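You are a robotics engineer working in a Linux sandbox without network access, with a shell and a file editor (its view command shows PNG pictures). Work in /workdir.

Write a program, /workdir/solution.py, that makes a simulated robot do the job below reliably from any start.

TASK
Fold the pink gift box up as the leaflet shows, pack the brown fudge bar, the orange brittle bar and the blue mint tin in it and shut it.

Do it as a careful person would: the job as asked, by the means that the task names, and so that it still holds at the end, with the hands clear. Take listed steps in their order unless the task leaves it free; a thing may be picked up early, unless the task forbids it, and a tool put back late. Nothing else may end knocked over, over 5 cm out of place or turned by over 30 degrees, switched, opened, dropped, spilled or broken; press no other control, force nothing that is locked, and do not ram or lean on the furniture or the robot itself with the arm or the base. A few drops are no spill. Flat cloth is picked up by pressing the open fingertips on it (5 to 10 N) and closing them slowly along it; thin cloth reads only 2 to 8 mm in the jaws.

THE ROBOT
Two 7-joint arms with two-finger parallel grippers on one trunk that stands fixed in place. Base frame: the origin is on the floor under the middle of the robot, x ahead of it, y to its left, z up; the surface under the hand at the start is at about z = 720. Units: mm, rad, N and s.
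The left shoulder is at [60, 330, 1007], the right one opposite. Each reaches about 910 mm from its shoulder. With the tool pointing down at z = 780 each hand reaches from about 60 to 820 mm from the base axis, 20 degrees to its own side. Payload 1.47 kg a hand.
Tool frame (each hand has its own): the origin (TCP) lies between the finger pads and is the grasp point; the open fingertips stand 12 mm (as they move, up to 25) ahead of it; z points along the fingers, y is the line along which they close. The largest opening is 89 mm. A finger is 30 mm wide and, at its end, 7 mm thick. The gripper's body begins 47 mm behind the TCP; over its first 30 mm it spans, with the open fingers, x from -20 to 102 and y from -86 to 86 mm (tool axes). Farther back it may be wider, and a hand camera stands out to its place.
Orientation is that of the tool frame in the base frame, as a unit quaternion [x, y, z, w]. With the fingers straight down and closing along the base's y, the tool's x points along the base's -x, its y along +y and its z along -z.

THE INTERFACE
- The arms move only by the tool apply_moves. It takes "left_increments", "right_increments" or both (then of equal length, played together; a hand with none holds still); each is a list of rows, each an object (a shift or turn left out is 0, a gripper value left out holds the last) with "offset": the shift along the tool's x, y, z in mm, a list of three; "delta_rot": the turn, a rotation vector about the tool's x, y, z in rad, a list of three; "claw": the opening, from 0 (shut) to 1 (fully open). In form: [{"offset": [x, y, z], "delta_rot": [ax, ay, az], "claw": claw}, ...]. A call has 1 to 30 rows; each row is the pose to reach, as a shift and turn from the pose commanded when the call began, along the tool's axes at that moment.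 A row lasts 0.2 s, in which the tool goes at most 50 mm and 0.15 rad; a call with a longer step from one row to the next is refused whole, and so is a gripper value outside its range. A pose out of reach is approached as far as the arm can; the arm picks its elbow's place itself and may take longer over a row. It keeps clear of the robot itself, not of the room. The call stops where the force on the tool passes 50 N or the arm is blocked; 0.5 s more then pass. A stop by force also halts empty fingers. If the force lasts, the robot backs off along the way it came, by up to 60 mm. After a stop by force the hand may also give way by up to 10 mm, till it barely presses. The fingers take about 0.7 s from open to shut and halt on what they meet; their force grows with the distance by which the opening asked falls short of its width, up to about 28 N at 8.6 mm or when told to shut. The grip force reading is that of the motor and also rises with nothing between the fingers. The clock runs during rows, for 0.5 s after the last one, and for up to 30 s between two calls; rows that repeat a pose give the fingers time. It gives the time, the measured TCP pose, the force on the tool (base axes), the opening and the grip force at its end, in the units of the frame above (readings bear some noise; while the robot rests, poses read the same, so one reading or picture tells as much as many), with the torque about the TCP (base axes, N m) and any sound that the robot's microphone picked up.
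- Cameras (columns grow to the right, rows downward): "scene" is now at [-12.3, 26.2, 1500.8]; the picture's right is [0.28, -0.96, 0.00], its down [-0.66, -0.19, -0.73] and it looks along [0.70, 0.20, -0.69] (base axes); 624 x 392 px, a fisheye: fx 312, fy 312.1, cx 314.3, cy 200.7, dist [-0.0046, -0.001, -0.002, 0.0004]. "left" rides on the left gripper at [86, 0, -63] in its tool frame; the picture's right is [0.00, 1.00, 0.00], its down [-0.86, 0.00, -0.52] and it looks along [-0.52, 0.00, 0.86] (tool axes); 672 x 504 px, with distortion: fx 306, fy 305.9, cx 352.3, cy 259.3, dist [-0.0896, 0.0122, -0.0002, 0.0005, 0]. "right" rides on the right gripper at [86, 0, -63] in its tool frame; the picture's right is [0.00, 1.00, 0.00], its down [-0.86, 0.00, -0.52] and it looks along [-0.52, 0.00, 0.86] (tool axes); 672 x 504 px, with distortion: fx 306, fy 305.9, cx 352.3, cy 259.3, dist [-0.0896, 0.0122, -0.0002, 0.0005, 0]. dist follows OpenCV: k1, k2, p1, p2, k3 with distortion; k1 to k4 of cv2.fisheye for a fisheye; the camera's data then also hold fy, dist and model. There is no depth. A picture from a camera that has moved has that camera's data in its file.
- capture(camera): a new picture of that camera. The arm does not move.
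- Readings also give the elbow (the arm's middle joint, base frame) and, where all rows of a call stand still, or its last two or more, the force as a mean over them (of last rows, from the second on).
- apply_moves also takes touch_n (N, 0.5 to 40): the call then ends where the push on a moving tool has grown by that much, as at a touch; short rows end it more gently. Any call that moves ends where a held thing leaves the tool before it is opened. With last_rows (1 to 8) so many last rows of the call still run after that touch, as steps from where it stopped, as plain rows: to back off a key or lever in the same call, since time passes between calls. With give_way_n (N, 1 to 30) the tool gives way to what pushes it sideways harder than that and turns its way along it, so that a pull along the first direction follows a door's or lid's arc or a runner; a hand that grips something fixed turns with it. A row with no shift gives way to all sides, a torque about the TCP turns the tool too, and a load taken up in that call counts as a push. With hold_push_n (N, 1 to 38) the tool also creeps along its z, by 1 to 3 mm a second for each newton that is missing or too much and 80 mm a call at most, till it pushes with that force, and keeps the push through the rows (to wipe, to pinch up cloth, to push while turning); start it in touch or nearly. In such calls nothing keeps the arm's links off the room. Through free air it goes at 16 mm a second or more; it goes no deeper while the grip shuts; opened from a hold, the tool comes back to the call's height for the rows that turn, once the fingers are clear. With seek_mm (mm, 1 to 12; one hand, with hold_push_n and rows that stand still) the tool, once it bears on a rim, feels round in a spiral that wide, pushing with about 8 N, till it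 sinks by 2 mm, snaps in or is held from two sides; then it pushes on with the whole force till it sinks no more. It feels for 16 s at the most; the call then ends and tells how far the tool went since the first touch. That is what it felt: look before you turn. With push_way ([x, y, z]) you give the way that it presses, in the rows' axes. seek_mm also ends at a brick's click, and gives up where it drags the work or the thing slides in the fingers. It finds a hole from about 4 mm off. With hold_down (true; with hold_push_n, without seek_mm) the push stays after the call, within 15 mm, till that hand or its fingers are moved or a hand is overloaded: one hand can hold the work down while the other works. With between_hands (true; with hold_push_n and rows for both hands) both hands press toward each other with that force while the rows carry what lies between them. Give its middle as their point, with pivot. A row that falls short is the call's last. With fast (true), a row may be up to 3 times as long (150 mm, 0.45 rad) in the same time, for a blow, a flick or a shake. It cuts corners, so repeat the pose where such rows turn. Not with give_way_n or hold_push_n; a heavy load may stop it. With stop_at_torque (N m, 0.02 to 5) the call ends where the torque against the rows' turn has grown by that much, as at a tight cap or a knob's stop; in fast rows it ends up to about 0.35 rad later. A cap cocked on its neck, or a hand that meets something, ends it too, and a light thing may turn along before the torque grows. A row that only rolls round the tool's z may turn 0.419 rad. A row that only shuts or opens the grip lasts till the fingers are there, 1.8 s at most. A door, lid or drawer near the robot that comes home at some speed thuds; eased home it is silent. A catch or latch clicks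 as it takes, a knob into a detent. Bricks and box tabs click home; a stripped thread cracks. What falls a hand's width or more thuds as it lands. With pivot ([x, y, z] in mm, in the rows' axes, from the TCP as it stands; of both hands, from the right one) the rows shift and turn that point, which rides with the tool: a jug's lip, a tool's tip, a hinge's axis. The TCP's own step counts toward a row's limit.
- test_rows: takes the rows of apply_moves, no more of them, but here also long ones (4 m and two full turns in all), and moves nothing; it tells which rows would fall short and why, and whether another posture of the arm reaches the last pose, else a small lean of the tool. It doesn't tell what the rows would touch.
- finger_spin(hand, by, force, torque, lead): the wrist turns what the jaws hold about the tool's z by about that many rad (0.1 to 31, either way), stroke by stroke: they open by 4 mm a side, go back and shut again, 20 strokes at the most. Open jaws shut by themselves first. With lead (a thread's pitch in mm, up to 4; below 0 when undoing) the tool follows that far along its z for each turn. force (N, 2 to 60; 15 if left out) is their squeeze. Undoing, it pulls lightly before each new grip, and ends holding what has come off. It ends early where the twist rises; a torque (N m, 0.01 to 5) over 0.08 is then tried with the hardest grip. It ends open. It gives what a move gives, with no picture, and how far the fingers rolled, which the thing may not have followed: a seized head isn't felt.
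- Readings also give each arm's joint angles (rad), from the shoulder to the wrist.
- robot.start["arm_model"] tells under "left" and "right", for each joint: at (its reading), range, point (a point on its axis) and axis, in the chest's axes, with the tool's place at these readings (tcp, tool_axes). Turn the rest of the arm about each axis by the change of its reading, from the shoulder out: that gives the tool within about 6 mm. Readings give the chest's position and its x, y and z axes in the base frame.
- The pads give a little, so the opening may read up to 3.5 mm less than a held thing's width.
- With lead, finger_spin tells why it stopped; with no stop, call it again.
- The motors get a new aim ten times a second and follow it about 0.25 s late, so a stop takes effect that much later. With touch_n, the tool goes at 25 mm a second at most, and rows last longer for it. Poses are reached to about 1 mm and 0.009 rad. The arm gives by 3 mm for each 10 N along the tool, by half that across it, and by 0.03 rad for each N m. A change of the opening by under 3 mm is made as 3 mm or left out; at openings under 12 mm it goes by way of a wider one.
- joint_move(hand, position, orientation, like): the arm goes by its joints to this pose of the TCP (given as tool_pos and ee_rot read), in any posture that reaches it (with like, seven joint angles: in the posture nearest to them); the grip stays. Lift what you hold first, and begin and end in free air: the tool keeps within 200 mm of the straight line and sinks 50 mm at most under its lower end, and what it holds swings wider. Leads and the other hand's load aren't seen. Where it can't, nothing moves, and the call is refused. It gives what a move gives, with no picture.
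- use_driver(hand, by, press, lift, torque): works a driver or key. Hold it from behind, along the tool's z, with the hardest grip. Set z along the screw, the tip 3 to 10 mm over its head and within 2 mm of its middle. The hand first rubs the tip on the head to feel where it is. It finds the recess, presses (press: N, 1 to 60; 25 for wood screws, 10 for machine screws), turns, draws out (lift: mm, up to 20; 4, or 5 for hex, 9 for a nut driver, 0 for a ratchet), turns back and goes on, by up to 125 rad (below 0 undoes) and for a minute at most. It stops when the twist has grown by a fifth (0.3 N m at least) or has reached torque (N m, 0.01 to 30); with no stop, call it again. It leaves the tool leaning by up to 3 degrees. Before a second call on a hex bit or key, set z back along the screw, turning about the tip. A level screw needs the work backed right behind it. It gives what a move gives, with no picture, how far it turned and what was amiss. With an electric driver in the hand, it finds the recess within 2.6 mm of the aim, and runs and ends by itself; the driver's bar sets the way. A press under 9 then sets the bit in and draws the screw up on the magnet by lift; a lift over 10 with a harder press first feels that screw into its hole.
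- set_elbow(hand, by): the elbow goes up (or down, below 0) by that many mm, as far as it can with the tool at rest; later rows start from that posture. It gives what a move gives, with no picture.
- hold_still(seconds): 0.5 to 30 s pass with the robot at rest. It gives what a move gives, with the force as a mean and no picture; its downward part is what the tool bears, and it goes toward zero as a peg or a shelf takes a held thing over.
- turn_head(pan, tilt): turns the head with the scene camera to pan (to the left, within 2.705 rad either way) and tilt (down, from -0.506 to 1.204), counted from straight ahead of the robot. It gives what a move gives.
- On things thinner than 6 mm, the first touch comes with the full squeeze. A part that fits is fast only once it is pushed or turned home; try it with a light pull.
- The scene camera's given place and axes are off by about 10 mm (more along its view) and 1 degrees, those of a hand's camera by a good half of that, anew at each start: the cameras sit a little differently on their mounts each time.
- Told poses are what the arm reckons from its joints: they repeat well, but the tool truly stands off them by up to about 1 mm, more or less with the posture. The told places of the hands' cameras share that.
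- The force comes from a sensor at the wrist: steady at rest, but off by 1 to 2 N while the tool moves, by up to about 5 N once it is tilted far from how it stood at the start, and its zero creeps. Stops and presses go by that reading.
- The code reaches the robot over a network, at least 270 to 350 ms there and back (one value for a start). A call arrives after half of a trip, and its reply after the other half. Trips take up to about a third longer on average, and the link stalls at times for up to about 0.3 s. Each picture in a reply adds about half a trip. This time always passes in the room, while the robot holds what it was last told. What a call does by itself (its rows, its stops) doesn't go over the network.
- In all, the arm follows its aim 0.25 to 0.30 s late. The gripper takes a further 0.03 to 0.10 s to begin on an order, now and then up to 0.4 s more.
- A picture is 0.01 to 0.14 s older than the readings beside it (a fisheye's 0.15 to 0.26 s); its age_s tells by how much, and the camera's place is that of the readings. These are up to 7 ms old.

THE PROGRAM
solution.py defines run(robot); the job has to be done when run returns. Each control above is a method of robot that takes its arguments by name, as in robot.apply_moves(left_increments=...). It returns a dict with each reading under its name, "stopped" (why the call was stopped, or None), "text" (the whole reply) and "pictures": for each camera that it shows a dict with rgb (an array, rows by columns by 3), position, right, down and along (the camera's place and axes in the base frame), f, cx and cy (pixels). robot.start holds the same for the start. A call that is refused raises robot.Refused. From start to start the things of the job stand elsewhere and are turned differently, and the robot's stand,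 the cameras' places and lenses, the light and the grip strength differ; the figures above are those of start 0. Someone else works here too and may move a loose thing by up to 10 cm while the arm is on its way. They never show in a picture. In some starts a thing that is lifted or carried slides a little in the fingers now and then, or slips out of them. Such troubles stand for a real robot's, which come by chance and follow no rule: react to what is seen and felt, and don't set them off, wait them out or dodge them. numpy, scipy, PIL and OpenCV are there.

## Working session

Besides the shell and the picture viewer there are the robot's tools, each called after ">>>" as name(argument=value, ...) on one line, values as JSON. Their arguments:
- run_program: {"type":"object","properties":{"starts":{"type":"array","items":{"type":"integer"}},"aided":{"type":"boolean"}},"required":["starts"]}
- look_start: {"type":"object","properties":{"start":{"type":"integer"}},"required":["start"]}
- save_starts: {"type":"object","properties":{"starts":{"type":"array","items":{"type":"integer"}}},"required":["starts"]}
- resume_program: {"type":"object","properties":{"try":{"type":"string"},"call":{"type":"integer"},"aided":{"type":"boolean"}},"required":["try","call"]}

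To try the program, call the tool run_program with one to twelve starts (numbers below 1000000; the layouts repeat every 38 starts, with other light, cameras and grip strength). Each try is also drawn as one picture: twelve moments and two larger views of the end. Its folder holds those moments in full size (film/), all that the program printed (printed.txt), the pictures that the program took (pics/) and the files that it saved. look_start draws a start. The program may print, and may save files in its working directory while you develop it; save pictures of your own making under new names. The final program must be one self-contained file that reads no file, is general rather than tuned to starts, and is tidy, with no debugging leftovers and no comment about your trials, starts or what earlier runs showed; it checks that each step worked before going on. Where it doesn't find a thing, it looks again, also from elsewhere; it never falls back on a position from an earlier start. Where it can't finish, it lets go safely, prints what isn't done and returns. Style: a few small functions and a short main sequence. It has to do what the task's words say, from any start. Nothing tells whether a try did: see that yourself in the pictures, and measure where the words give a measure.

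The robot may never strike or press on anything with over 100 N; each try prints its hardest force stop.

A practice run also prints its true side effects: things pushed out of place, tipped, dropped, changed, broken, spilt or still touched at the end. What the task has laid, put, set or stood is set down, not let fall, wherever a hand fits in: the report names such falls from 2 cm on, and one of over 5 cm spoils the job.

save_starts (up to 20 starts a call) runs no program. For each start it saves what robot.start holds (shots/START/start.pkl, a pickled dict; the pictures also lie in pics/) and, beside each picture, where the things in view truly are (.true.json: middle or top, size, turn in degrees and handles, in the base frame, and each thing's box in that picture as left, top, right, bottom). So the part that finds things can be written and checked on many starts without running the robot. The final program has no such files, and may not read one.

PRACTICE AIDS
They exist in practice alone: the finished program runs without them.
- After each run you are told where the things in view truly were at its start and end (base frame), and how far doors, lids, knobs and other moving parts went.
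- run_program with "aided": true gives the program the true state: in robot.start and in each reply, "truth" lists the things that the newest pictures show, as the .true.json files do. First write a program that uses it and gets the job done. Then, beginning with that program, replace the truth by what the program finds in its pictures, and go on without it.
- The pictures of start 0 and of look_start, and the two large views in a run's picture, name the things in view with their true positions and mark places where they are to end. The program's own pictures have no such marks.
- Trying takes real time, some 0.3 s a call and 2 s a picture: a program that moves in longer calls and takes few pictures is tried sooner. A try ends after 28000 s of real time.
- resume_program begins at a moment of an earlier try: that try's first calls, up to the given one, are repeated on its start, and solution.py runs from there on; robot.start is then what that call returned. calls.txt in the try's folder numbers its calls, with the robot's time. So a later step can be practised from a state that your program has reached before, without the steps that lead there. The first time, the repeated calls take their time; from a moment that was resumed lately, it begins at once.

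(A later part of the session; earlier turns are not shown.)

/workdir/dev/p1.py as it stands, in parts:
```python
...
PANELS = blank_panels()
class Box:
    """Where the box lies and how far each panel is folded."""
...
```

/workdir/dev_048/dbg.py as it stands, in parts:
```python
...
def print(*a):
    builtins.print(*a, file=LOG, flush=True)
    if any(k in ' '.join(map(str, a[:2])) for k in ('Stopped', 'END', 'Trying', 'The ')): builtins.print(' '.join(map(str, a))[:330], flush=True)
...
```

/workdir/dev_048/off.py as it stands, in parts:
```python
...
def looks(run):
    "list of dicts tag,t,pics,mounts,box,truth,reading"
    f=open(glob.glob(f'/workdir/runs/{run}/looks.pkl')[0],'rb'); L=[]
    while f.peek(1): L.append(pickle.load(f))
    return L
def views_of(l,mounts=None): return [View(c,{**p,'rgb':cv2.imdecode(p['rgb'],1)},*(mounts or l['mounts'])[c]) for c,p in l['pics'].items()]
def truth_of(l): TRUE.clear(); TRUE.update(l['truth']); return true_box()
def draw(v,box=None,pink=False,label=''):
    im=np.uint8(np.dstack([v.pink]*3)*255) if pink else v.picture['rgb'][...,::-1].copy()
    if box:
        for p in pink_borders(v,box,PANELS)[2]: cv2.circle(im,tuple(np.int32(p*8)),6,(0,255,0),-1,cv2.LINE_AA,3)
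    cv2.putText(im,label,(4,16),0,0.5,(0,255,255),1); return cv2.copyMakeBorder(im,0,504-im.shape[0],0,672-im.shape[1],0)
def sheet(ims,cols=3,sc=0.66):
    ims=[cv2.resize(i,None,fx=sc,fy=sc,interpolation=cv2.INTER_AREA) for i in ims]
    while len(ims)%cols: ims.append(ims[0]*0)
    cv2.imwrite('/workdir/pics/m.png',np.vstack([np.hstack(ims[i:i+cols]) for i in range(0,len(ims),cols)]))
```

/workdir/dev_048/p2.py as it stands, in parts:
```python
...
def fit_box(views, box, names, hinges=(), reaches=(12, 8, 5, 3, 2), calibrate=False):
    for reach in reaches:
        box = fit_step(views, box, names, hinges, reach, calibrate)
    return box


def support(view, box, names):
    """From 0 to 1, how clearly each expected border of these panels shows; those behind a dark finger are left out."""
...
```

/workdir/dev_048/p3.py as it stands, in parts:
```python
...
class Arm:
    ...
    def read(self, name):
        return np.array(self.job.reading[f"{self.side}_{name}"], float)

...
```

```bash
cd /workdir; for r in 43 59; do grep -m1 -B2 Trying runs/051_start$r/log.txt | cut -c1-120; done; grep -B2 -A4 Trying runs/051_start57/log.txt | cut -c1-130; python3 - <<'E'
exec(open('dev/off.py').read())
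ims=[]
for r in (43,59):
    L=[l for l in looks('051_start%d'%r) if 'see_sweet' in l['tag']]
    for l in L[-2:]: ims.append(draw(views_of(l)[0],label=str(r)))
sheet(ims,4,0.45)
L=[l for l in looks('051_start57') if 'survey' in l['tag']]
for part in (L[:7],L[7:]):
    V=[views_of(l)[0] for l in part]; b=fit_box(V,Box(*part[0]['box']),PANELS,reaches=(16,12,8,5,3,2,2),calibrate=True)
    print(b.origin,b.yaw,[truth_of(l).origin[:2].tolist() for l in part[::6]],[(len(s),round(s.mean(),2)) for s in (support(v,b,PANELS) for v in V)])
E
```

```text
 174 see fudge bar 0.74 left [362.  25. 720.] err [3. 1. 0.] -2.0
 180 see fudge bar 0.36 left [362.  25. 720.] err [ -4. -16.   0.] 1.0
Trying again to lay the blank ready: the fudge bar has moved
 778 see fudge bar 0.80 left [262.  70. 720.] err [3. 1. 0.] 1.0
 784 see fudge bar 0.43 left [262.  70. 720.] err [ -2. -14.   0.] 1.0
Trying again to pack the fudge bar: the fudge bar has moved
 324 blank [528. -20.] 180.0 err [-1.2  0.1] -0.3
 354 sweets f0.82[ 1. -1.] b0.68[2. 7.] m0.64[3. 0.]
Trying again to lay the blank ready: the blank moved
 389 blank [528. -20.] 180.0 err [-1.6  0.6] -0.2
 420 sweets f0.82[ 1. -2.] b0.67[1. 4.] m0.58[ 4. -1.]
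 453 survey [528. -20.] 180.0 err [-0.2  0.5] -0.2
     mounts [-2.6  8.1 -8.1  0.1 -0.  -0.6] [ 3.2  7.7  2.   0.7  0.1 -0.1] [ 5.1 -1.8 -0.6 -0.3  0.2  1. ]
[527.9 -20.4 720. ] 179.65095401625615 [[528.0, -20.0], [528.0, -20.0]] [(258, np.float32(0.76)), (306, np.float32(0.63)), (320, np.float32(0.75)), (246, np.float32(0.63)), (307, np.float32(0.24)), (309, np.float32(0.55)), (209, np.float32(0.65))]
[528.2 -20.5 720. ] 179.80908240857684 [[528.0, -20.0], [528.0, -20.0]] [(258, np.float32(0.76)), (295, np.float32(0.65)), (320, np.float32(0.74)), (247, np.float32(0.64)), (298, np.float32(0.59)), (309, np.float32(0.47)), (209, np.float32(0.5))]
```

View /workdir/pics/m.png

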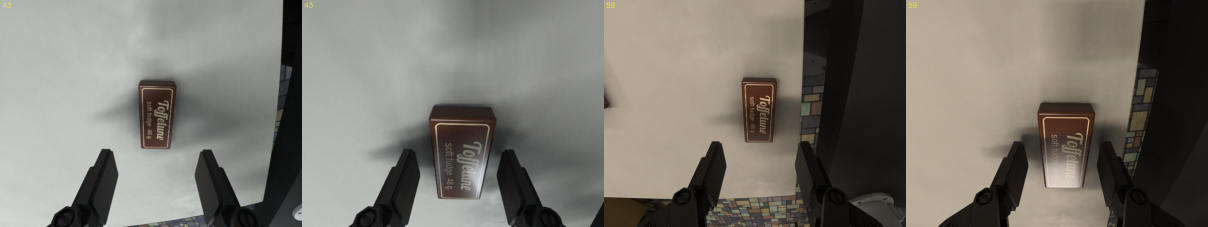

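```bash
cd /workdir && python3 - <<'E'
exec(open('dev/off.py').read())
L=[l for l in looks('051_start57') if 'survey' in l['tag']]
ims=[]
for l in (L[4],L[11]):
    v=views_of(l)[0]; ims+=[draw(v),draw(v,pink=True)]; print(v.white)
sheet(ims,4,0.45)
import glob
for r in sorted(glob.glob('runs/051_*')+glob.glob('runs/048_*')):
    o=[]
    for l in looks(r[5:]):
        if 'see_box' in l['tag'] or 'check_box' in l['tag']:
            V=views_of(l); b=fit_box(V,truth_of(l),PANELS,reaches=(4,2)); o.append((np.concatenate([support(v,b,PANELS) for v in V]+[np.zeros(20)]).mean(),l['tag'].split('/')[0]))
    if o: print(r[-2:],*['%.2f %s'%x for x in sorted(o)[:2]],end=' | ')
E
```

```text
[254.6 253.9 220.9]
[254.6 253.9 220.9]
40 0.75 fold_sides 0.77 pack_sweets | 49 0.64 fold_sides 0.66 pack_sweets | 50 0.78 fold_sides 0.78 pack_sweets | 61 0.67 pack_sweets 0.68 fold_sides | 62 0.75 pack_sweets 0.80 fold_ears | 68 0.79 fold_sides 0.79 pack_sweets | 74 0.65 fold_sides 0.74 pack_sweets | 39 0.76 fold_sides 0.76 fold_sides | 41 0.69 fold_sides 0.74 fold_sides | 42 0.79 pack_sweets 0.79 pack_sweets | 44 0.65 fold_sides 0.67 fold_ears | 45 0.60 fold_sides 0.62 fold_sides | 46 0.67 fold_sides 0.69 fold_sides | 47 0.60 fold_lid_edges 0.66 pack_sweets | 48 0.75 pack_sweets 0.81 pack_sweets | 57 0.61 fold_sides 0.64 fold_sides | 59 0.69 fold_sides 0.74 fold_lid_edges | 73 0.61 fold_sides 0.74 fold_front | 
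```

View /workdir/pics/m.png

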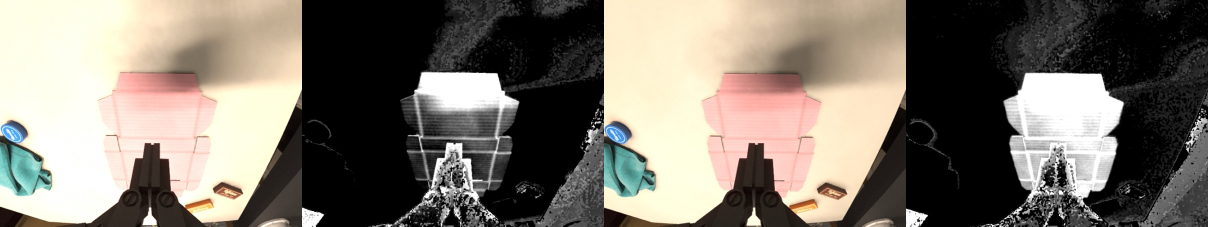

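```bash
cd /workdir && wc -l dev/p*.py && cat dev/build.sh && cat dev/p1.py
```

```text
  148 dev/p1.py
  356 dev/p2.py
  277 dev/p3.py
  726 dev/p4.py
 1507 total
# build.sh [truth|vision|final] [extra file]
cd /workdir; cat dev/p1.py dev/p2.py dev/p3.py dev/p4.py > solution.py
if [ "$1" != final ]; then cat dev/dbg.py >> solution.py; [ "$1" = truth ] && echo "USE_TRUTH = True" >> solution.py || echo "USE_TRUTH = False" >> solution.py; [ -n "$2" ] && cat $2 >> solution.py; fi
python3 -m pyflakes solution.py 2>/dev/null | head; python3 -m py_compile solution.py; wc -l solution.py
"""Fold the gift box from its flat blank, pack the sweets in it and shut it.

Lengths are in mm and angles in degrees. Box axes: origin under the middle of the base,
y toward the lid, x toward the side nearest the robot, z up.
"""
from collections import namedtuple
from contextlib import contextmanager, suppress
from itertools import chain, product

import cv2
import numpy as np
from scipy.ndimage import map_coordinates
from scipy.signal import fftconvolve
from scipy.spatial import KDTree
from scipy.spatial.transform import Rotation

TABLE_Z = 720.0
CARD = 3.0
UP = np.array([0.0, 0.0, 1.0])


class Failed(Exception):
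    """A step did not work."""


# ---------------------------------------------------------------- geometry

def sin(a):
    return np.sin(np.radians(a))


def cos(a):
    return np.cos(np.radians(a))


def unit(v):
    return v / np.linalg.norm(v, axis=-1, keepdims=True)


def heading(a):
    return np.array([cos(a), sin(a), 0.0])


def azimuth(v):
    return np.degrees(np.arctan2(v[1], v[0]))


def wrap(a, period=360):
    return (a + period / 2) % period - period / 2


def turn(axis, a):
    k = np.cross(np.eye(3), axis)
    return np.eye(3) + sin(a) * k + (1 - cos(a)) * k @ k


# ---------------------------------------------------------------- the box

def panel(parent, hinge, out, *rows):
    """A panel from rows of (distance from its hinge, from, to), the last two across the panel."""
    hinge = np.array([*hinge, CARD / 2])
    along = heading(out)
    across = np.abs(heading(out + 90))
    corners = np.array([hinge + d * along + w * across for d, *ends in rows for w in ends])
    corners = corners[np.argsort(azimuth((corners - corners.mean(0)).T))]
    normals = unit(np.cross(np.roll(corners, -1, 0) - corners, UP))
    return dict(parent=parent, hinge=hinge, out=out, length=rows[-1][0], corners=corners, normals=normals)


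def blank_panels():
    """All panels of the flat blank, each after the one that it hangs on; faces and creases are pink, cut edges not."""
    panels = {
        "base": panel(None, (0, -56.6), 90, (0, -81.5, 81.5), (113.2, -81.5, 81.5)),
        "front": panel("base", (0, -56.6), 270, (0, -82, 82), (39, -82, 82)),
        "top": panel("front", (0, -95.6), 270, (0, -79.5, 79.5), (6.8, -79.5, 79.5)),
        "inner": panel("top", (0, -102.4), 270, (0, -79, 79), (37.2, -76.5, 76.5)),
        "back": panel("base", (0, 56.7), 90, (0, -82, 82), (39, -82, 82)),
        "lid": panel("back", (0, 95.7), 90, (0, -78.5, 78.5), (102.9, -78.5, 78.5)),
        "flap": panel("lid", (0, 198.6), 90, (0, -72, 72), (30.4, -61, 61)),
    }
    for side, s in (("near", 1), ("far", -1)):
        out = 90 - 90 * s
        ear = (0, 85 * s, 119 * s), (29, 85 * s, 119 * s)
        panels[side + " side"] = panel("base", (81.5 * s, 0), out, (0, -54, 54), (39.5, -54, 54))
        panels[side + " wing"] = panel(
            "lid", (77 * s, 0), out, (0, 102, 191.5), (10, 105, 188), (22, 117, 183.6), (31.7, 136.5, 180))
        panels[side + " tab"] = panel("inner", (0, -139.5), 270, (0, 30 * s, 61 * s), (2.5, 30 * s, 61 * s))
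        panels[side + " front ear"] = panel(
            side + " side", (0, -53.2), 270, *ear, (50, 85 * s, 109.5 * s))
        panels[side + " back ear"] = panel(
            side + " side", (0, 53.2), 90, *ear, (45.8, 85 * s, 109.5 * s))
    for name, p in panels.items():
        creases = [p["out"] + 180] + [q["out"] for q in panels.values() if q["parent"] == name and q["length"] > CARD]
        p["pink"] = np.r_[True, True, [max(normal @ heading(a) for a in creases) > 0.999 for normal in p["normals"]]]
    return panels


PANELS = blank_panels()


class Box:
    """Where the box lies and how far each panel is folded."""

    def __init__(self, x, y, yaw, angles=()):
        self.origin = np.array([x, y, TABLE_Z])
        self.yaw = yaw
        self.angles = {**dict.fromkeys(PANELS, 0.0), **dict(angles)}
        self.mirror = 1 if cos(yaw) < 0 else -1
        self.axes = turn(UP, yaw) * [self.mirror, 1, 1]

    def changed(self, shift=(0, 0, 0), angles=()):
        return Box(*np.add([*self.origin[:2], self.yaw], shift), {**self.angles, **dict(angles)})

    def to_base(self, points):
        return self.origin + np.asarray(points, float) @ self.axes.T

    def to_box(self, points):
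        return (points - self.origin) @ self.axes

    def placements(self):
        """For each panel, the rotation and shift that take it from the flat blank to the base frame."""
        placed = {None: (self.axes, self.origin)}
        for name, p in PANELS.items():
            rot, shift = placed[p["parent"]]
            fold = turn(heading(p["out"] - 90), self.angles[name]) if self.angles[name] else np.eye(3)
            placed[name] = rot @ fold, shift + rot @ (p["hinge"] - fold @ p["hinge"])
        del placed[None]
        return placed

    def outlines(self):
        return [PANELS[name]["corners"] @ rot.T + shift for name, (rot, shift) in self.placements().items()]

    def faces_seen(self, eye, rays):
        """For each ray the index of the panel whose pink face it meets first, else -1."""
        nearest = np.full(len(rays), np.inf)
        seen = np.full(len(rays), -1)
        for index, (name, (rot, shift)) in enumerate(self.placements().items()):
            p = PANELS[name]
            normals = np.vstack([UP, -UP, p["normals"]])
            room = np.r_[CARD, 0, (p["normals"] * p["corners"]).sum(1)] - normals @ rot.T @ (eye - shift)
            rate = rays @ rot @ normals.T + 1e-12
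            enter = np.where(rate < 0, room / rate, -np.inf)
            leave = np.where(rate > 0, room / rate, np.inf).min(1)
            hit = enter.max(1) < np.minimum(leave, nearest)
            nearest[hit] = enter.max(1)[hit]
            seen[hit] = np.where(p["pink"][enter.argmax(1)], index, -1)[hit]
        return seen
```

```bash
cd /workdir && cat dev/p2.py
```

```text
# ---------------------------------------------------------------- pictures

MOUNT_DOUBT = {"scene": [10, 10, 10, 1, 1, 1], "left": [5, 5, 5, 0.5, 0.5, 0.5], "right": [5, 5, 5, 0.5, 0.5, 0.5]}


def grid(middle, half, cell, z):
    """A square of points on a level plane; rows run along x, columns along y."""
    steps = np.arange(-half, half + cell / 2, cell)
    x, y = np.meshgrid(middle[0] + steps, middle[1] + steps, indexing="ij")
    return np.dstack([x, y, np.full_like(x, z)])


CELL = 5.0
AREA = grid((600, -50), 750, CELL, TABLE_Z)[50:-50]


def blur(image, sigma):
    return cv2.GaussianBlur(np.float32(image), (0, 0), sigma)


def ramp(value, low, high):
    return np.clip((value - low) / (high - low), 0, 1)


def peak(image):
    return np.unravel_index(np.argmax(image), image.shape)


def sample(image, pixels):
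    return map_coordinates(image, [pixels[..., 1], pixels[..., 0]], order=1, mode="nearest")


def colour_match(rgb, colour):
    """Up to 1, how well pixels (with the table as white) have that colour; orange in the shade is no brown."""
    r, g, b = np.moveaxis(rgb, -1, 0)
    if colour == "pink":
        return ramp(np.minimum(r - g, r - g + 3 * (b - g)) / (r + g + 0.1), 0.02, 0.11)
    warm = (r - b) / (r + b + 0.05)
    if colour == "blue":
        return ramp(-warm, 0.1, 0.35) * ramp((b - g) / (b + g + 0.05), 0.08, 0.16)
    orange = ramp(warm, 0.2, 0.45) * ramp((g - b) / (r + 0.05), 0.12, 0.25)
    brown = ramp(r - g, 0.03, 0.08) * ramp(g - b, -0.02, 0.005) * ramp(r - b, 0.42, 0.3) * ramp(b, 0.75, 0.5)
    return orange - 0.15 * brown if colour == "orange" else brown - 2.3 * orange


class View:
    """One picture, its colours set against the table's, with its camera's place and lens."""

    def __init__(self, camera, picture, mount, white=None):
        self.camera, self.picture = camera, picture
        self.set_mount(mount)
        self.rgb = blur(picture["rgb"], 0.7)
        self.white = self.table_colour() if white is None else white
        self.rgb /= self.white
        self.pink = colour_match(self.rgb, "pink")
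        self.dark = cv2.morphologyEx(np.uint8((self.rgb.max(2) < 0.3) & (self.pink < 0.5)), cv2.MORPH_OPEN, np.ones((9, 9)))

    def table_colour(self):
        table = self.colours_at(grid((560, -60), 280, 10.0, TABLE_Z)).reshape(-1, 3)
        return np.median(table[table[:, 1] >= 0.6 * np.percentile(table[:, 1], 98)], 0) + 1e-3

    def set_mount(self, mount):
        """Correct the told place of the camera by a shift and a turn in its own axes."""
        u, _, v = np.linalg.svd([self.picture[k] for k in ("right", "down", "along")])
        self.mount = mount
        self.eye = self.picture["position"] + mount[:3] @ u @ v
        self.axes = Rotation.from_rotvec(mount[3:], degrees=True).as_matrix() @ u @ v

    def project(self, points):
        p, d = self.picture, self.picture["dist"]
        x, y, z = np.moveaxis((points - self.eye) @ self.axes.T, -1, 0)
        r = np.hypot(x, y) + 1e-9
        if p["model"] == "fisheye":
            t = np.arctan2(r, z)
            k = t / r * (1 + d[0] * t**2 + d[1] * t**4 + d[2] * t**6 + d[3] * t**8)
            x, y = x * k, y * k
        else:
            x, y, r = (v / np.maximum(z, r / 3) for v in (x, y, r))
            k = 1 + d[0] * r**2 + d[1] * r**4 + d[4] * r**6 + 2 * (d[2] * y + d[3] * x)
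            x, y = x * k + d[3] * r**2, y * k + d[2] * r**2
        return np.stack([x * p["f"] + p["cx"], y * p["fy"] + p["cy"]], -1)

    def colours_at(self, points):
        return cv2.remap(self.rgb, np.float32(self.project(points)), None, cv2.INTER_LINEAR)


# ---------------------------------------------------------------- finding the box

def rim_samples():
    """Points along the rims of all panels: the panel's index, the point and the way out of the panel."""
    samples = []
    for index, p in enumerate(PANELS.values()):
        for a, b, normal in zip(p["corners"], np.roll(p["corners"], -1, 0), p["normals"]):
            count = int(np.linalg.norm(b - a) / 4)
            samples += [(index, a + (b - a) * i / count, normal) for i in range(1, count)]
    return [np.array(column) for column in zip(*samples)]


RIMS = rim_samples()


def place_points(box, index, flat):
    rots, shifts = map(np.array, zip(*box.placements().values()))
    return np.einsum("nij,nj->ni", rots[index], flat) + shifts[index]


def pink_borders(view, box, names):
    """Where pink should end in the view: panel index, flat point, pixel, way out in the picture, mm a pixel."""
    chosen = np.array([name in names for name in PANELS])[RIMS[0]]
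    index, flat, out = (column[chosen] for column in RIMS)
    rots, shifts = (np.array(column)[index] for column in zip(*box.placements().values()))
    points, out = np.einsum("nij,nj->ni", rots, flat) + shifts, np.einsum("nij,nj->ni", rots, out)
    face = np.sign(((view.eye - points) * rots[:, :, 2]).sum(1, keepdims=True)) * CARD / 2
    points, flat = points + face * rots[:, :, 2], flat + face * UP
    rays, along = points - view.eye, np.cross(out, rots[:, :, 2])
    size = np.linalg.norm(rays, axis=1) / view.picture["f"]
    aside = unit(np.cross(rays, along)) * size[:, None]
    aside *= np.sign((aside * out).sum(1, keepdims=True))
    pixels = view.project(points)
    way = unit(view.project(points + along) - pixels + 1e-9)[:, ::-1] * [1, -1]
    way *= np.sign((way * (view.project(points + aside) - pixels)).sum(1, keepdims=True))
    inside, outside = np.split(box.faces_seen(view.eye, np.vstack([rays - 2.5 * aside, rays + 2 * aside])), 2)
    shown = (inside == index) & (outside < 0) & ((pixels > 5) & (pixels < np.array(view.pink.shape[::-1]) - 6)).all(1)
    return [column[shown] for column in (index, flat, pixels, way, size)]


def border_offsets(view, pixels, way, reach):
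    """How many pixels away pink really ends, and whether it does so within reach."""
    steps = np.arange(-np.ceil(reach.max(initial=0)) - 2, np.ceil(reach.max(initial=0)) + 2.1, 0.5)
    profile = sample(view.pink, pixels[:, None] + steps[:, None] * way[:, None])
    fall = profile[:, :-6] - profile[:, 6:]
    steps = steps[3:-3]
    best = np.argmax(fall * (1 - 0.5 * (steps / reach[:, None]) ** 2), 1)
    height = fall[np.arange(len(best)), best]
    weight = np.maximum(fall - 0.6 * height[:, None], 0) * (np.abs(steps - steps[best, None]) < 2.1) + 1e-9
    return weight @ steps / weight.sum(1), height > 0.35


def fit_step(views, box, names, hinges, reach, calibrate):
    """One robust least-squares step for the box's pose, some hinges and, if asked, the cameras' mounts."""
    own = 3 + len(hinges)
    cameras = sorted({view.camera for view in views}) if calibrate else []
    mounts = np.ravel([next(v.mount for v in views if v.camera == c) for c in cameras])
    doubt = np.r_[np.full(own, 3.0), np.ravel([MOUNT_DOUBT[c] for c in cameras])]
    rows, misses = [np.diag(1 / doubt)], [np.r_[np.zeros(own), -mounts] / doubt]

    def moved(step):
        return box.changed(step[:3], {name: box.angles[name] + d for name, d in zip(hinges, step[3:])})

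    nudged = [moved(0.01 * step) for step in np.eye(own)]
    for view in views:
        index, flat, pixels, way, size = pink_borders(view, box, names)
        within = np.maximum(reach / size, 2)
        offset, found = border_offsets(view, pixels, way, within)
        slope = np.zeros((len(index), len(doubt)))
        for k, other in enumerate(nudged):
            slope[:, k] = ((view.project(place_points(other, index, flat)) - pixels) * way).sum(1) / 0.01
        if calibrate:
            mount, points = view.mount, place_points(box, index, flat)
            for k, step in enumerate(np.eye(6), own + 6 * cameras.index(view.camera)):
                view.set_mount(mount + 0.01 * step)
                slope[:, k] = ((view.project(points) - pixels) * way).sum(1) / 0.01
            view.set_mount(mount)
        weight = found / np.hypot(within, 3 * offset)
        rows.append(slope * weight[:, None])
        misses.append(offset * weight)
    step = np.linalg.lstsq(np.vstack(rows), np.concatenate(misses), rcond=None)[0]
    for view in views if calibrate else []:
        view.set_mount(view.mount + step[own:].reshape(-1, 6)[cameras.index(view.camera)])
    return moved(step)


def fit_box(views, box, names, hinges=(), reaches=(12, 8, 5, 3, 2), calibrate=False):
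    for reach in reaches:
        box = fit_step(views, box, names, hinges, reach, calibrate)
    return box


def support(view, box, names):
    """From 0 to 1, how clearly each expected border of these panels shows; those behind a dark finger are left out."""
    _, _, pixels, way, _ = pink_borders(view, box, names)
    sides = np.array([pixels - 2.5 * way, pixels + 2 * way])
    pink, light = sample(view.pink, sides), np.log(sample(view.rgb[..., 1], sides) + 0.05)
    clear = np.maximum(pink[0] - pink[1], pink[0] * ramp(abs(light[0] - light[1]), 0.15, 0.4))
    return clear[sample(view.dark, sides).max(0) == 0]


def silhouette(view, box):
    mask = np.zeros(view.pink.shape, np.uint8)
    pixels = np.int32(8 * view.project(place_points(box, *RIMS[:2])))
    for index in range(len(PANELS)):
        cv2.fillPoly(mask, [pixels[RIMS[0] == index]], 1, shift=3)
    return mask > view.dark


def agreement(views, box, names):
    """How much of the views speaks for the box: pink within its outline, and the borders of these panels."""
    score = 0
    for view in views:
        size = np.linalg.norm(view.eye - box.origin) / view.picture["f"]
        score += (view.pink[silhouette(view, box)] - 0.5).sum() * size / 25 + (support(view, box, names) - 0.45).sum() / size
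    return score


def footprint(box, eye=None):
    """The box's outline on the table's grid, round its origin, from above or as seen from eye."""
    mask = np.zeros((121, 121), np.uint8)
    for corners in box.outlines():
        if eye is not None:
            corners = eye + (corners - eye) * (TABLE_Z - eye[2]) / (corners[:, 2:] - eye[2])
        cv2.fillConvexPoly(mask, np.int32(np.round((corners - box.origin)[:, 1::-1] / CELL + 60)), 1)
    return mask


def search_box(view, box, yaws):
    """The rough pose, anywhere on the table, at which the box's outline best covers the pink."""
    pink = colour_match(view.colours_at(AREA), "pink")
    poses = []
    for yaw in yaws:
        mask = footprint(box.changed((0, 0, yaw - box.yaw)), view.eye)
        pattern = 2.0 * mask - cv2.dilate(mask, np.ones((9, 9)))
        score = cv2.filter2D(pink, -1, pattern, borderType=cv2.BORDER_CONSTANT) / mask.sum()
        poses.append((score.max(), *AREA[peak(score)][:2], yaw))
    return Box(*max(poses)[1:], box.angles)


def hanging_on(names):
    """These panels and all that they carry."""
    group = set(names)
    for name, p in PANELS.items():
        if p["parent"] in group:
            group.add(name)
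    return group


def is_shown(views, box):
    return np.concatenate([support(view, box, PANELS) for view in views] + [np.zeros(20)]).mean() > 0.4


def read_folds(views, box, folds):
    """The box as the views show it, after work on folds, each of which should take some hinges to given angles."""
    def scan(box, fold):
        wanted, before = np.array([*fold.values()]), [box.angles[name] for name in fold]
        stages = *np.outer(np.linspace(1.08, 0, 28), wanted), *np.linspace(before, wanted, 15)
        return max((box.changed(angles=zip(fold, stage)) for stage in stages),
                   key=lambda other: agreement(views, other, hanging_on(fold)))

    hinges = [name for fold in folds for name in fold]
    still = set(PANELS) - hanging_on(hinges)
    sides = [name for name in ("near side", "far side") if name in still and box.angles[name]]
    for fold in folds:
        box = scan(fit_box(views, box, still, sides), fold)
    return fit_box(views, box, PANELS, hinges + sides)


# ---------------------------------------------------------------- finding the table and the sweets

TABLE_WIDTH = 800
TABLE_DEPTH = 700
SWEET_HEIGHT = 16
Sweet = namedtuple("Sweet", "name middle yaw score", defaults=[None, 0, 0])
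SWEETS = {
    "fudge bar": dict(colour="brown", length=85, width=38, grip=36.3),
    "brittle bar": dict(colour="orange", length=85, width=38, grip=36.3),
    "mint tin": dict(colour="blue", length=52, width=52, grip=49),
}


def match_outline(image, outline, yaws, prior=1.0):
    """The score, cell and yaw at which an outline (complex numbers, in cells) lies best on the image's edges."""
    dx, dy = np.gradient(np.atleast_3d(image), axis=(0, 1))
    edges = ((dx + 1j * dy) ** 2).mean(2)
    edges = np.complex64(edges / (np.abs(edges) + 0.025**2))
    half = int(np.abs(outline).max()) + 2
    best = []
    for yaw in yaws:
        line = outline * np.exp(1j * np.radians(yaw)) + (half + 0.5) * (1 + 1j)
        way = 1j * np.diff(line)
        pattern = np.zeros((2 * half + 1,) * 2, np.complex64)
        np.add.at(pattern, (np.int32(line.real[1:]), np.int32(line.imag[1:])), way.conj() / way / len(way))
        score = fftconvolve(edges, pattern[::-1, ::-1], "same").real * prior
        best.append((score.max(), peak(score), yaw))
    return max(best)


def polyline(*corners):
    return np.concatenate([np.linspace(a, b, int(abs(b - a)), endpoint=False) for a, b in zip(corners, corners[1:])])


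class Table:
    """The table top, found by its near left corner, and the cloth that lies on it."""

    def __init__(self, view):
        rgb = view.colours_at(AREA)
        spread = rgb.max(2) - rgb.min(2)
        plain = (rgb.min(2) > 0.55) & (spread < 0.1) | (colour_match(rgb, "pink") > 0.5) & (rgb.min(2) > 0.5)
        plain = cv2.morphologyEx(np.uint8(plain), cv2.MORPH_OPEN, np.ones((5, 5)))
        corner = polyline(600 / CELL, 0, -600j / CELL) - (300 - 300j) / CELL
        _, _, yaw = match_outline(blur(plain, 2.5), corner, range(-60, 61, 4))
        self.score, cell, self.yaw = match_outline(blur(plain, 1.0) / 5, corner, np.arange(yaw - 4, yaw + 4.1))
        self.corner = AREA[cell] + turn(UP, self.yaw) @ [-300, 300, 0]
        teal = (rgb[..., 1] > 1.6 * rgb[..., 0] + 0.05) & (rgb[..., 2] < 1.25 * rgb[..., 1]) & (self.room(AREA) > 0)
        self.cloth = KDTree(AREA[cv2.medianBlur(np.uint8(teal), 5) > 0])

    def to_table(self, points):
        return (points - self.corner) @ turn(UP, self.yaw)

    def to_wall(self, points):
        return TABLE_WIDTH + self.to_table(points)[..., 1]

    def room(self, points):
        """How far the points lie inside the table's edges."""
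        local = self.to_table(points)
        return np.min([local[..., 0], TABLE_DEPTH - local[..., 0], -local[..., 1], self.to_wall(points)], 0)

    def free(self, points):
        """How far the points lie from the table's edges and from the cloth."""
        return np.minimum(self.room(points), self.cloth.query(points)[0] - 15)


def spot_sweet(views, name, table):
    """Places on the table where a blob has the sweet's colour and size, the best first."""
    spots = []
    for view in views:
        match = colour_match(view.colours_at(AREA + SWEET_HEIGHT / 2 * UP), SWEETS[name]["colour"])
        match = np.maximum(blur(match * (table.room(AREA) > 10), 12 / CELL), 0)
        spots.append(cv2.dilate(blur(match, 10 / CELL) - blur(match, 50 / CELL), np.ones((3, 3))))
    score = np.mean(spots, 0) + np.max(spots, 0)
    peaks = score == cv2.dilate(score, np.ones((15, 15)))
    places = []
    for place in AREA[peaks][np.argsort(-score[peaks])[:40]]:
        if all(np.linalg.norm(place - other) > 30 for other in places):
            places.append(place)
    return places[:4]


def fit_sweet(view, name, near):
    """The sweet as the outline of its top face shows it, close to a rough place."""
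    length, width = SWEETS[name]["length"], SWEETS[name]["width"]
    points = grid(near, 80, 1.0, near[2] + SWEET_HEIGHT)
    if length == width:
        outline, yaws = width / 2 * np.exp(1j * np.linspace(0, 2 * np.pi, 160)), [0]
    else:
        c = (length + 1j * width - 2 - 2j) / 2
        outline, yaws = polyline(c, -c.conjugate(), -c, c.conjugate(), c), range(0, 180, 3)
    rgb = view.colours_at(points)
    prior = ramp(np.linalg.norm((points - near)[..., :2], axis=2), 70, 20)
    prior *= ramp(blur(colour_match(rgb, SWEETS[name]["colour"]), 12), 0.02, 0.2)
    score, cell, yaw = match_outline(blur(rgb, 0.8), outline, yaws, prior)
    return Sweet(name, points[cell] - SWEET_HEIGHT * UP, yaw, score)


def clearest(things):
    return max(things, key=lambda thing: thing.score)
```

```bash
cd /workdir && cat dev/p3.py
```

```text
# ---------------------------------------------------------------- the arms

Pose = namedtuple("Pose", "position axes width", defaults=[None])
OPEN = 89.0
FINGER = 15.0
PARKING = 400, 270, 160
HAND_CORNERS = np.array([[-20, 80, -50], [-20, -80, -50], [20, 80, -50], [20, -80, -50], [105, 25, -60], [105, -25, -60]])


def tip_length(width):
    """How far the fingertips stand ahead of the TCP."""
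    return np.sqrt(55**2 - (width / 2 - 8.9) ** 2) - 29.9


def pointing(camera, lean=0, toward=0):
    """Tool axes with the fingers down, the camera on one side and the wrist leaning toward another."""
    return turn(heading(toward + 90), lean) @ turn(UP, camera) * [1, -1, -1]


def finger_pose(box, tip, axes, at=(0, 0), width=0):
    """The pose that puts the fingertips' point with tool x, y = at on tip; tip and axes are in box axes."""
    position = box.to_base(tip - axes @ [*at, tip_length(width)])
    return Pose(position, box.axes @ axes * [1, box.mirror, 1], width)


def shifted(pose, shift):
    return pose._replace(position=pose.position + shift)


def lifted(pose, height):
    """The pose with the fingertips at least that high over the table."""
    return shifted(pose, max(0, TABLE_Z + tip_length(0) + height - pose.position[2]) * UP)


def rotation_between(a, b):
    return Rotation.from_matrix(a.axes.T @ b.axes).as_rotvec()


def subdivide(poses, step):
    for a, b in zip(poses, poses[1:]):
        shift, spin = b.position - a.position, rotation_between(a, b)
        count = int(np.ceil(max(1, np.linalg.norm(shift) / step, np.linalg.norm(spin) / 0.13)))
        for t in np.arange(1, count + 1) / count:
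            yield Pose(a.position + t * shift, a.axes @ Rotation.from_rotvec(t * spin).as_matrix(), b.width)


def arm_shape(model, joints):
    """The tool's pose and each joint's point and axis, from the chest."""
    rot, shift, points, axes = np.eye(3), np.zeros(3), [], []
    bends = Rotation.from_rotvec(model["axis"] * (joints - model["at"])[:, None]).as_matrix()
    for point, axis, bend in zip(model["point"], model["axis"], bends):
        points.append(rot @ point + shift)
        axes.append(rot @ axis)
        rot, shift = rot @ bend, shift + rot @ (point - bend @ point)
    return Pose(rot @ model["tcp"] + shift, rot @ model["tool_axes"].T), np.array(points), np.array(axes)


def solve_arm(model, pose, swing):
    """Joint angles with the elbow up and the third joint at swing that reach a pose given from the chest, or None."""
    wrist = pose.position - 250 * pose.axes[:, 2] - model["point"][0]
    sense, bearing = model["axis"][0][2], azimuth(wrist)
    roll = wrap(bearing - azimuth(pose.axes[:, 0]))
    joints = np.array([np.radians(sense * bearing) - swing, 0.4, swing, 1.9, 0, 1.0, np.radians(sense * roll)])
    for _ in range(30 if np.linalg.norm(wrist) < 725 else 0):
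        tool, points, axes = arm_shape(model, joints)
        miss = np.r_[(pose.position - tool.position) / 300, tool.axes @ rotation_between(tool, pose)]
        if np.linalg.norm(miss) < 0.002:
            return wrap(joints, 2 * np.pi)
        slope = np.c_[np.cross(axes, tool.position - points) / 300, axes].T * [1, 1, 0, 1, 1, 1, 1]
        joints += np.clip(np.linalg.solve(slope.T @ slope + 0.001 * np.eye(7), slope.T @ miss), -0.25, 0.25)
    return None


class Arm:
    """One arm, with the pose that it was last told to take."""

    def __init__(self, job, side):
        self.job, self.side = job, side
        self.model = {key: np.array(value) for key, value in job.reading["arm_model"][side].items()}
        self.chest = np.array(job.reading["chest position"])
        self.shoulder = self.chest + self.model["point"][0]
        self.width = OPEN
        self.settle()

    def read(self, name):
        return np.array(self.job.reading[f"{self.side}_{name}"], float)

    def measured(self):
        return Pose(self.read("tool_pos"), Rotation.from_quat(self.read("ee_rot")).as_matrix())

    def force(self):
        return self.read("ft_force") - self.zero

    def settle(self):
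        """In free air, take the readings as the aim and as no force."""
        self.aim, self.zero = self.measured(), self.read("ft_force")

    def posture(self, pose):
        """How awkward the pose is to reach, clear of the wall and of the joints' ends, and the joint angles for it."""
        best = np.inf, None
        for swing in (0, 0.3, -0.3, 0.6, -0.6):
            joints = solve_arm(self.model, shifted(pose, -self.chest), swing) if abs(swing) < best[0] else None
            if joints is not None:
                slack = np.min((joints[:, None] - self.model["range"]) * [1, -1])
                links = self.job.table.to_wall(arm_shape(self.model, joints)[1][2:] + self.chest).min() - 65
                hand = self.job.table.to_wall(pose.position + HAND_CORNERS @ pose.axes.T).min()
                strain = max(0, 0.25 - slack, 0.8 - joints[3], abs(joints[4]) - 1.3, 0.25 - joints[5])
                cost = abs(swing) + 10 * strain + max(0, 40 - min(links, hand)) / 10
                best = min(best, (cost, joints.tolist()))
        return best

    def effort(self, poses):
        """How badly the poses suit this arm, while the other one is parked."""
        wrists = np.array([pose.position - 250 * pose.axes[:, 2] for pose in poses])[:, :2] * [1, np.sign(self.shoulder[1])]
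        apart = np.linalg.norm(wrists - np.multiply(PARKING[:2], [1, -1]), axis=1).min()
        return max(self.posture(pose)[0] for pose in poses) + max(0, 250 - apart) / 20 - wrists[:, 1].mean() / 800

    def row(self, pose):
        row = {"offset": ((pose.position - self.aim.position) @ self.aim.axes).tolist(),
               "delta_rot": rotation_between(self.aim, pose).tolist()}
        if pose.width is not None and pose.width != self.width:
            self.width, row["claw"] = pose.width, float(pose.width / OPEN)
        return row

    def move(self, poses, step=40, **options):
        """Go through the poses in rows of at most step mm; returns why it stopped early, or None."""
        path, width = list(subdivide([self.aim, *poses], step)), self.width
        for first in range(0, len(path), 30):
            part = path[first:first + 30]
            reply = self.job.call("apply_moves", **{f"{self.side}_increments": [self.row(p) for p in part]}, **options)
            stopped = reply["stopped"] or ("out of reach" if "short by" in reply["text"] else None)
            self.aim = self.measured() if stopped or "hold_push_n" in options else part[-1]._replace(width=None)
            if stopped:
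                self.width = width if width == self.width else None
                return stopped
        return None

    def drive(self, poses, step=40, **options):
        """A move that has to run to its end."""
        stopped = self.move(poses, step, **options)
        if stopped:
            raise Failed(stopped)

    def glide(self, poses, step=40):
        """A move that ends in free air."""
        self.drive(poses, step)
        self.settle()

    def grip(self, width):
        self.move([self.aim._replace(width=width)] * 3)

    def rise(self, height):
        goal = lifted(self.aim, height)
        if goal.position[2] > self.aim.position[2] + 3:
            if self.move([goal]):
                self.drive([goal])
            self.settle()

    def hover(self, pose, height=None):
        """Rise, by default clear of the box, and go by the joints to that height over the pose."""
        height = height or self.job.clear_height()
        self.rise(height)
        goal = lifted(pose, height)
        if np.allclose(goal.position, self.aim.position, atol=3) and np.allclose(goal.axes, self.aim.axes, atol=0.03):
            return
        joints = self.posture(goal)[1]
        if joints is None:
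            raise Failed("out of reach")
        reply = self.job.call("joint_move", hand=self.side, position=goal.position.tolist(),
                              orientation=Rotation.from_matrix(goal.axes).as_quat().tolist(), like=joints)
        self.settle()
        if reply["stopped"]:
            raise Failed(reply["stopped"])

    def park(self, place=PARKING):
        """Wait high up on the arm's own side, looking at the table."""
        (x, y, camera), side = place, np.sign(self.shoulder[1])
        self.hover(Pose(np.array([x, y * side, 1060]), pointing(camera * side)))

    def descend(self, pose):
        """Come down to the pose through free air, slowly below the box's rim."""
        self.glide([*subdivide([self.aim, lifted(pose, 55)], 40), pose], 10)

    def lower(self, pose, slack=3):
        """Sink to the pose unless something is felt in the way; returns whether the hand got there."""
        self.move([pose], 2.5, touch_n=3)
        return self.measured().position[2] < pose.position[2] + slack

    def touch(self, pose, beyond=6):
        """Sink till the hand bears on what is expected under it at the pose."""
        for _ in range(3):
            self.move([shifted(pose, -beyond * UP)], 2, touch_n=2)
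            if self.measured().position[2] < pose.position[2] + 2:
                return
        raise Failed("something is in the hand's way")

    def push(self, poses, force, way, step=40, **options):
        """Go through the poses while pushing that way (base axes) with that force."""
        self.drive(poses, step, hold_push_n=float(np.clip(force - self.zero @ way, 1, 38)),
                   push_way=(way @ self.aim.axes).tolist(), **options)

    def press(self, pose, force, **options):
        self.descend(shifted(pose, 6 * UP))
        self.touch(pose)
        self.push([self.aim] * 3, force, -UP, **options)

    def relieve(self, force, way, free, bias=0):
        """Keep pushing and give way a little along the free directions, to leave only bias there; returns the shift."""
        shift = np.zeros(3)
        for most in (7, 9.5):
            wanted = shift + free @ ((self.force() + bias) @ free) / 1.25
            wanted *= most / max(most, np.linalg.norm(wanted))
            if np.linalg.norm(wanted - shift) > 2:
                self.push([shifted(self.aim, wanted - shift)] * 4, force, way, hold_down=True)
                shift = wanted
        return shift

    @contextmanager
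    def holding(self, pose, force, bias=0):
        """Pin the work down at the pose, with no sideways force on it but bias."""
        self.press(pose, force, hold_down=True)
        shift = self.relieve(force, -UP, np.eye(3, 2), bias)
        yield
        self.move([shifted(self.aim, 0.4 * force * UP - shift)], 8)


class Stroke:
    """Work of shut fingers in an upright plane of the box; a point is (out, up[, lean]) of their inner lower edge."""

    def __init__(self, arm, box, origin, out):
        self.arm, self.box, self.out = arm, box, out
        self.origin = np.array([*origin, 0.0])
        self.outward = box.axes @ heading(out)

    def pose(self, out, up, lean=0):
        tip = self.origin + out * heading(self.out) + up * UP
        return finger_pose(self.box, tip, pointing(self.out, lean, self.out), (-FINGER, 0))

    def place(self):
        tool = self.arm.measured()
        tip = self.box.to_box(tool.position + tool.axes @ [-FINGER, 0, tip_length(0)]) - self.origin
        return np.array([tip @ heading(self.out), tip[2]])

    def drive(self, points, step):
        self.arm.drive([self.pose(*point) for point in points], step)

    def glide(self, points, step):
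        self.arm.glide([self.pose(*point) for point in points], step)

    def push_in(self, points, force):
        self.arm.push([self.pose(*point) for point in points], force, -self.outward)

    def feel_table(self, out):
        self.arm.descend(self.pose(out, 6))
        self.arm.touch(self.pose(out, 0))
        self.origin[2] += self.place()[1] - 0.5

    def feel_edge(self, out, force):
        """Slide in along the table till the fingers bear on the card's edge, which is then taken to be at out."""
        self.feel_table(out + 9)
        away = unit((self.arm.aim.position - self.arm.shoulder) * [1, 1, 0])
        flex = 0.25 * force * max(0, away @ self.outward)
        self.push_in([(out + 9, -flex * min(1, i / 5)) for i in range(10)], force)
        found, up = self.place()
        if abs(found - out) > 12:
            raise Failed("the card's edge was not felt")
        self.origin += (found - out) * heading(self.out)
        self.arm.aim = self.pose(out, up - 0.55 * max(0, self.arm.force()[2]) - 0.5)

    def pry(self, length, force, angle):
        """Raise a flat panel of that length by friction on its edge, so that it stays a little off the table."""
        self.feel_edge(length, force)
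        begin = np.degrees(np.arcsin(max(0, self.place()[1]) / length))
        self.push_in([(length * cos(a), length * sin(a)) for a in np.linspace(begin, angle, 12)], force)
        self.glide([(length + 14, self.place()[1] - 6), (length + 14, 3)], 8)
```

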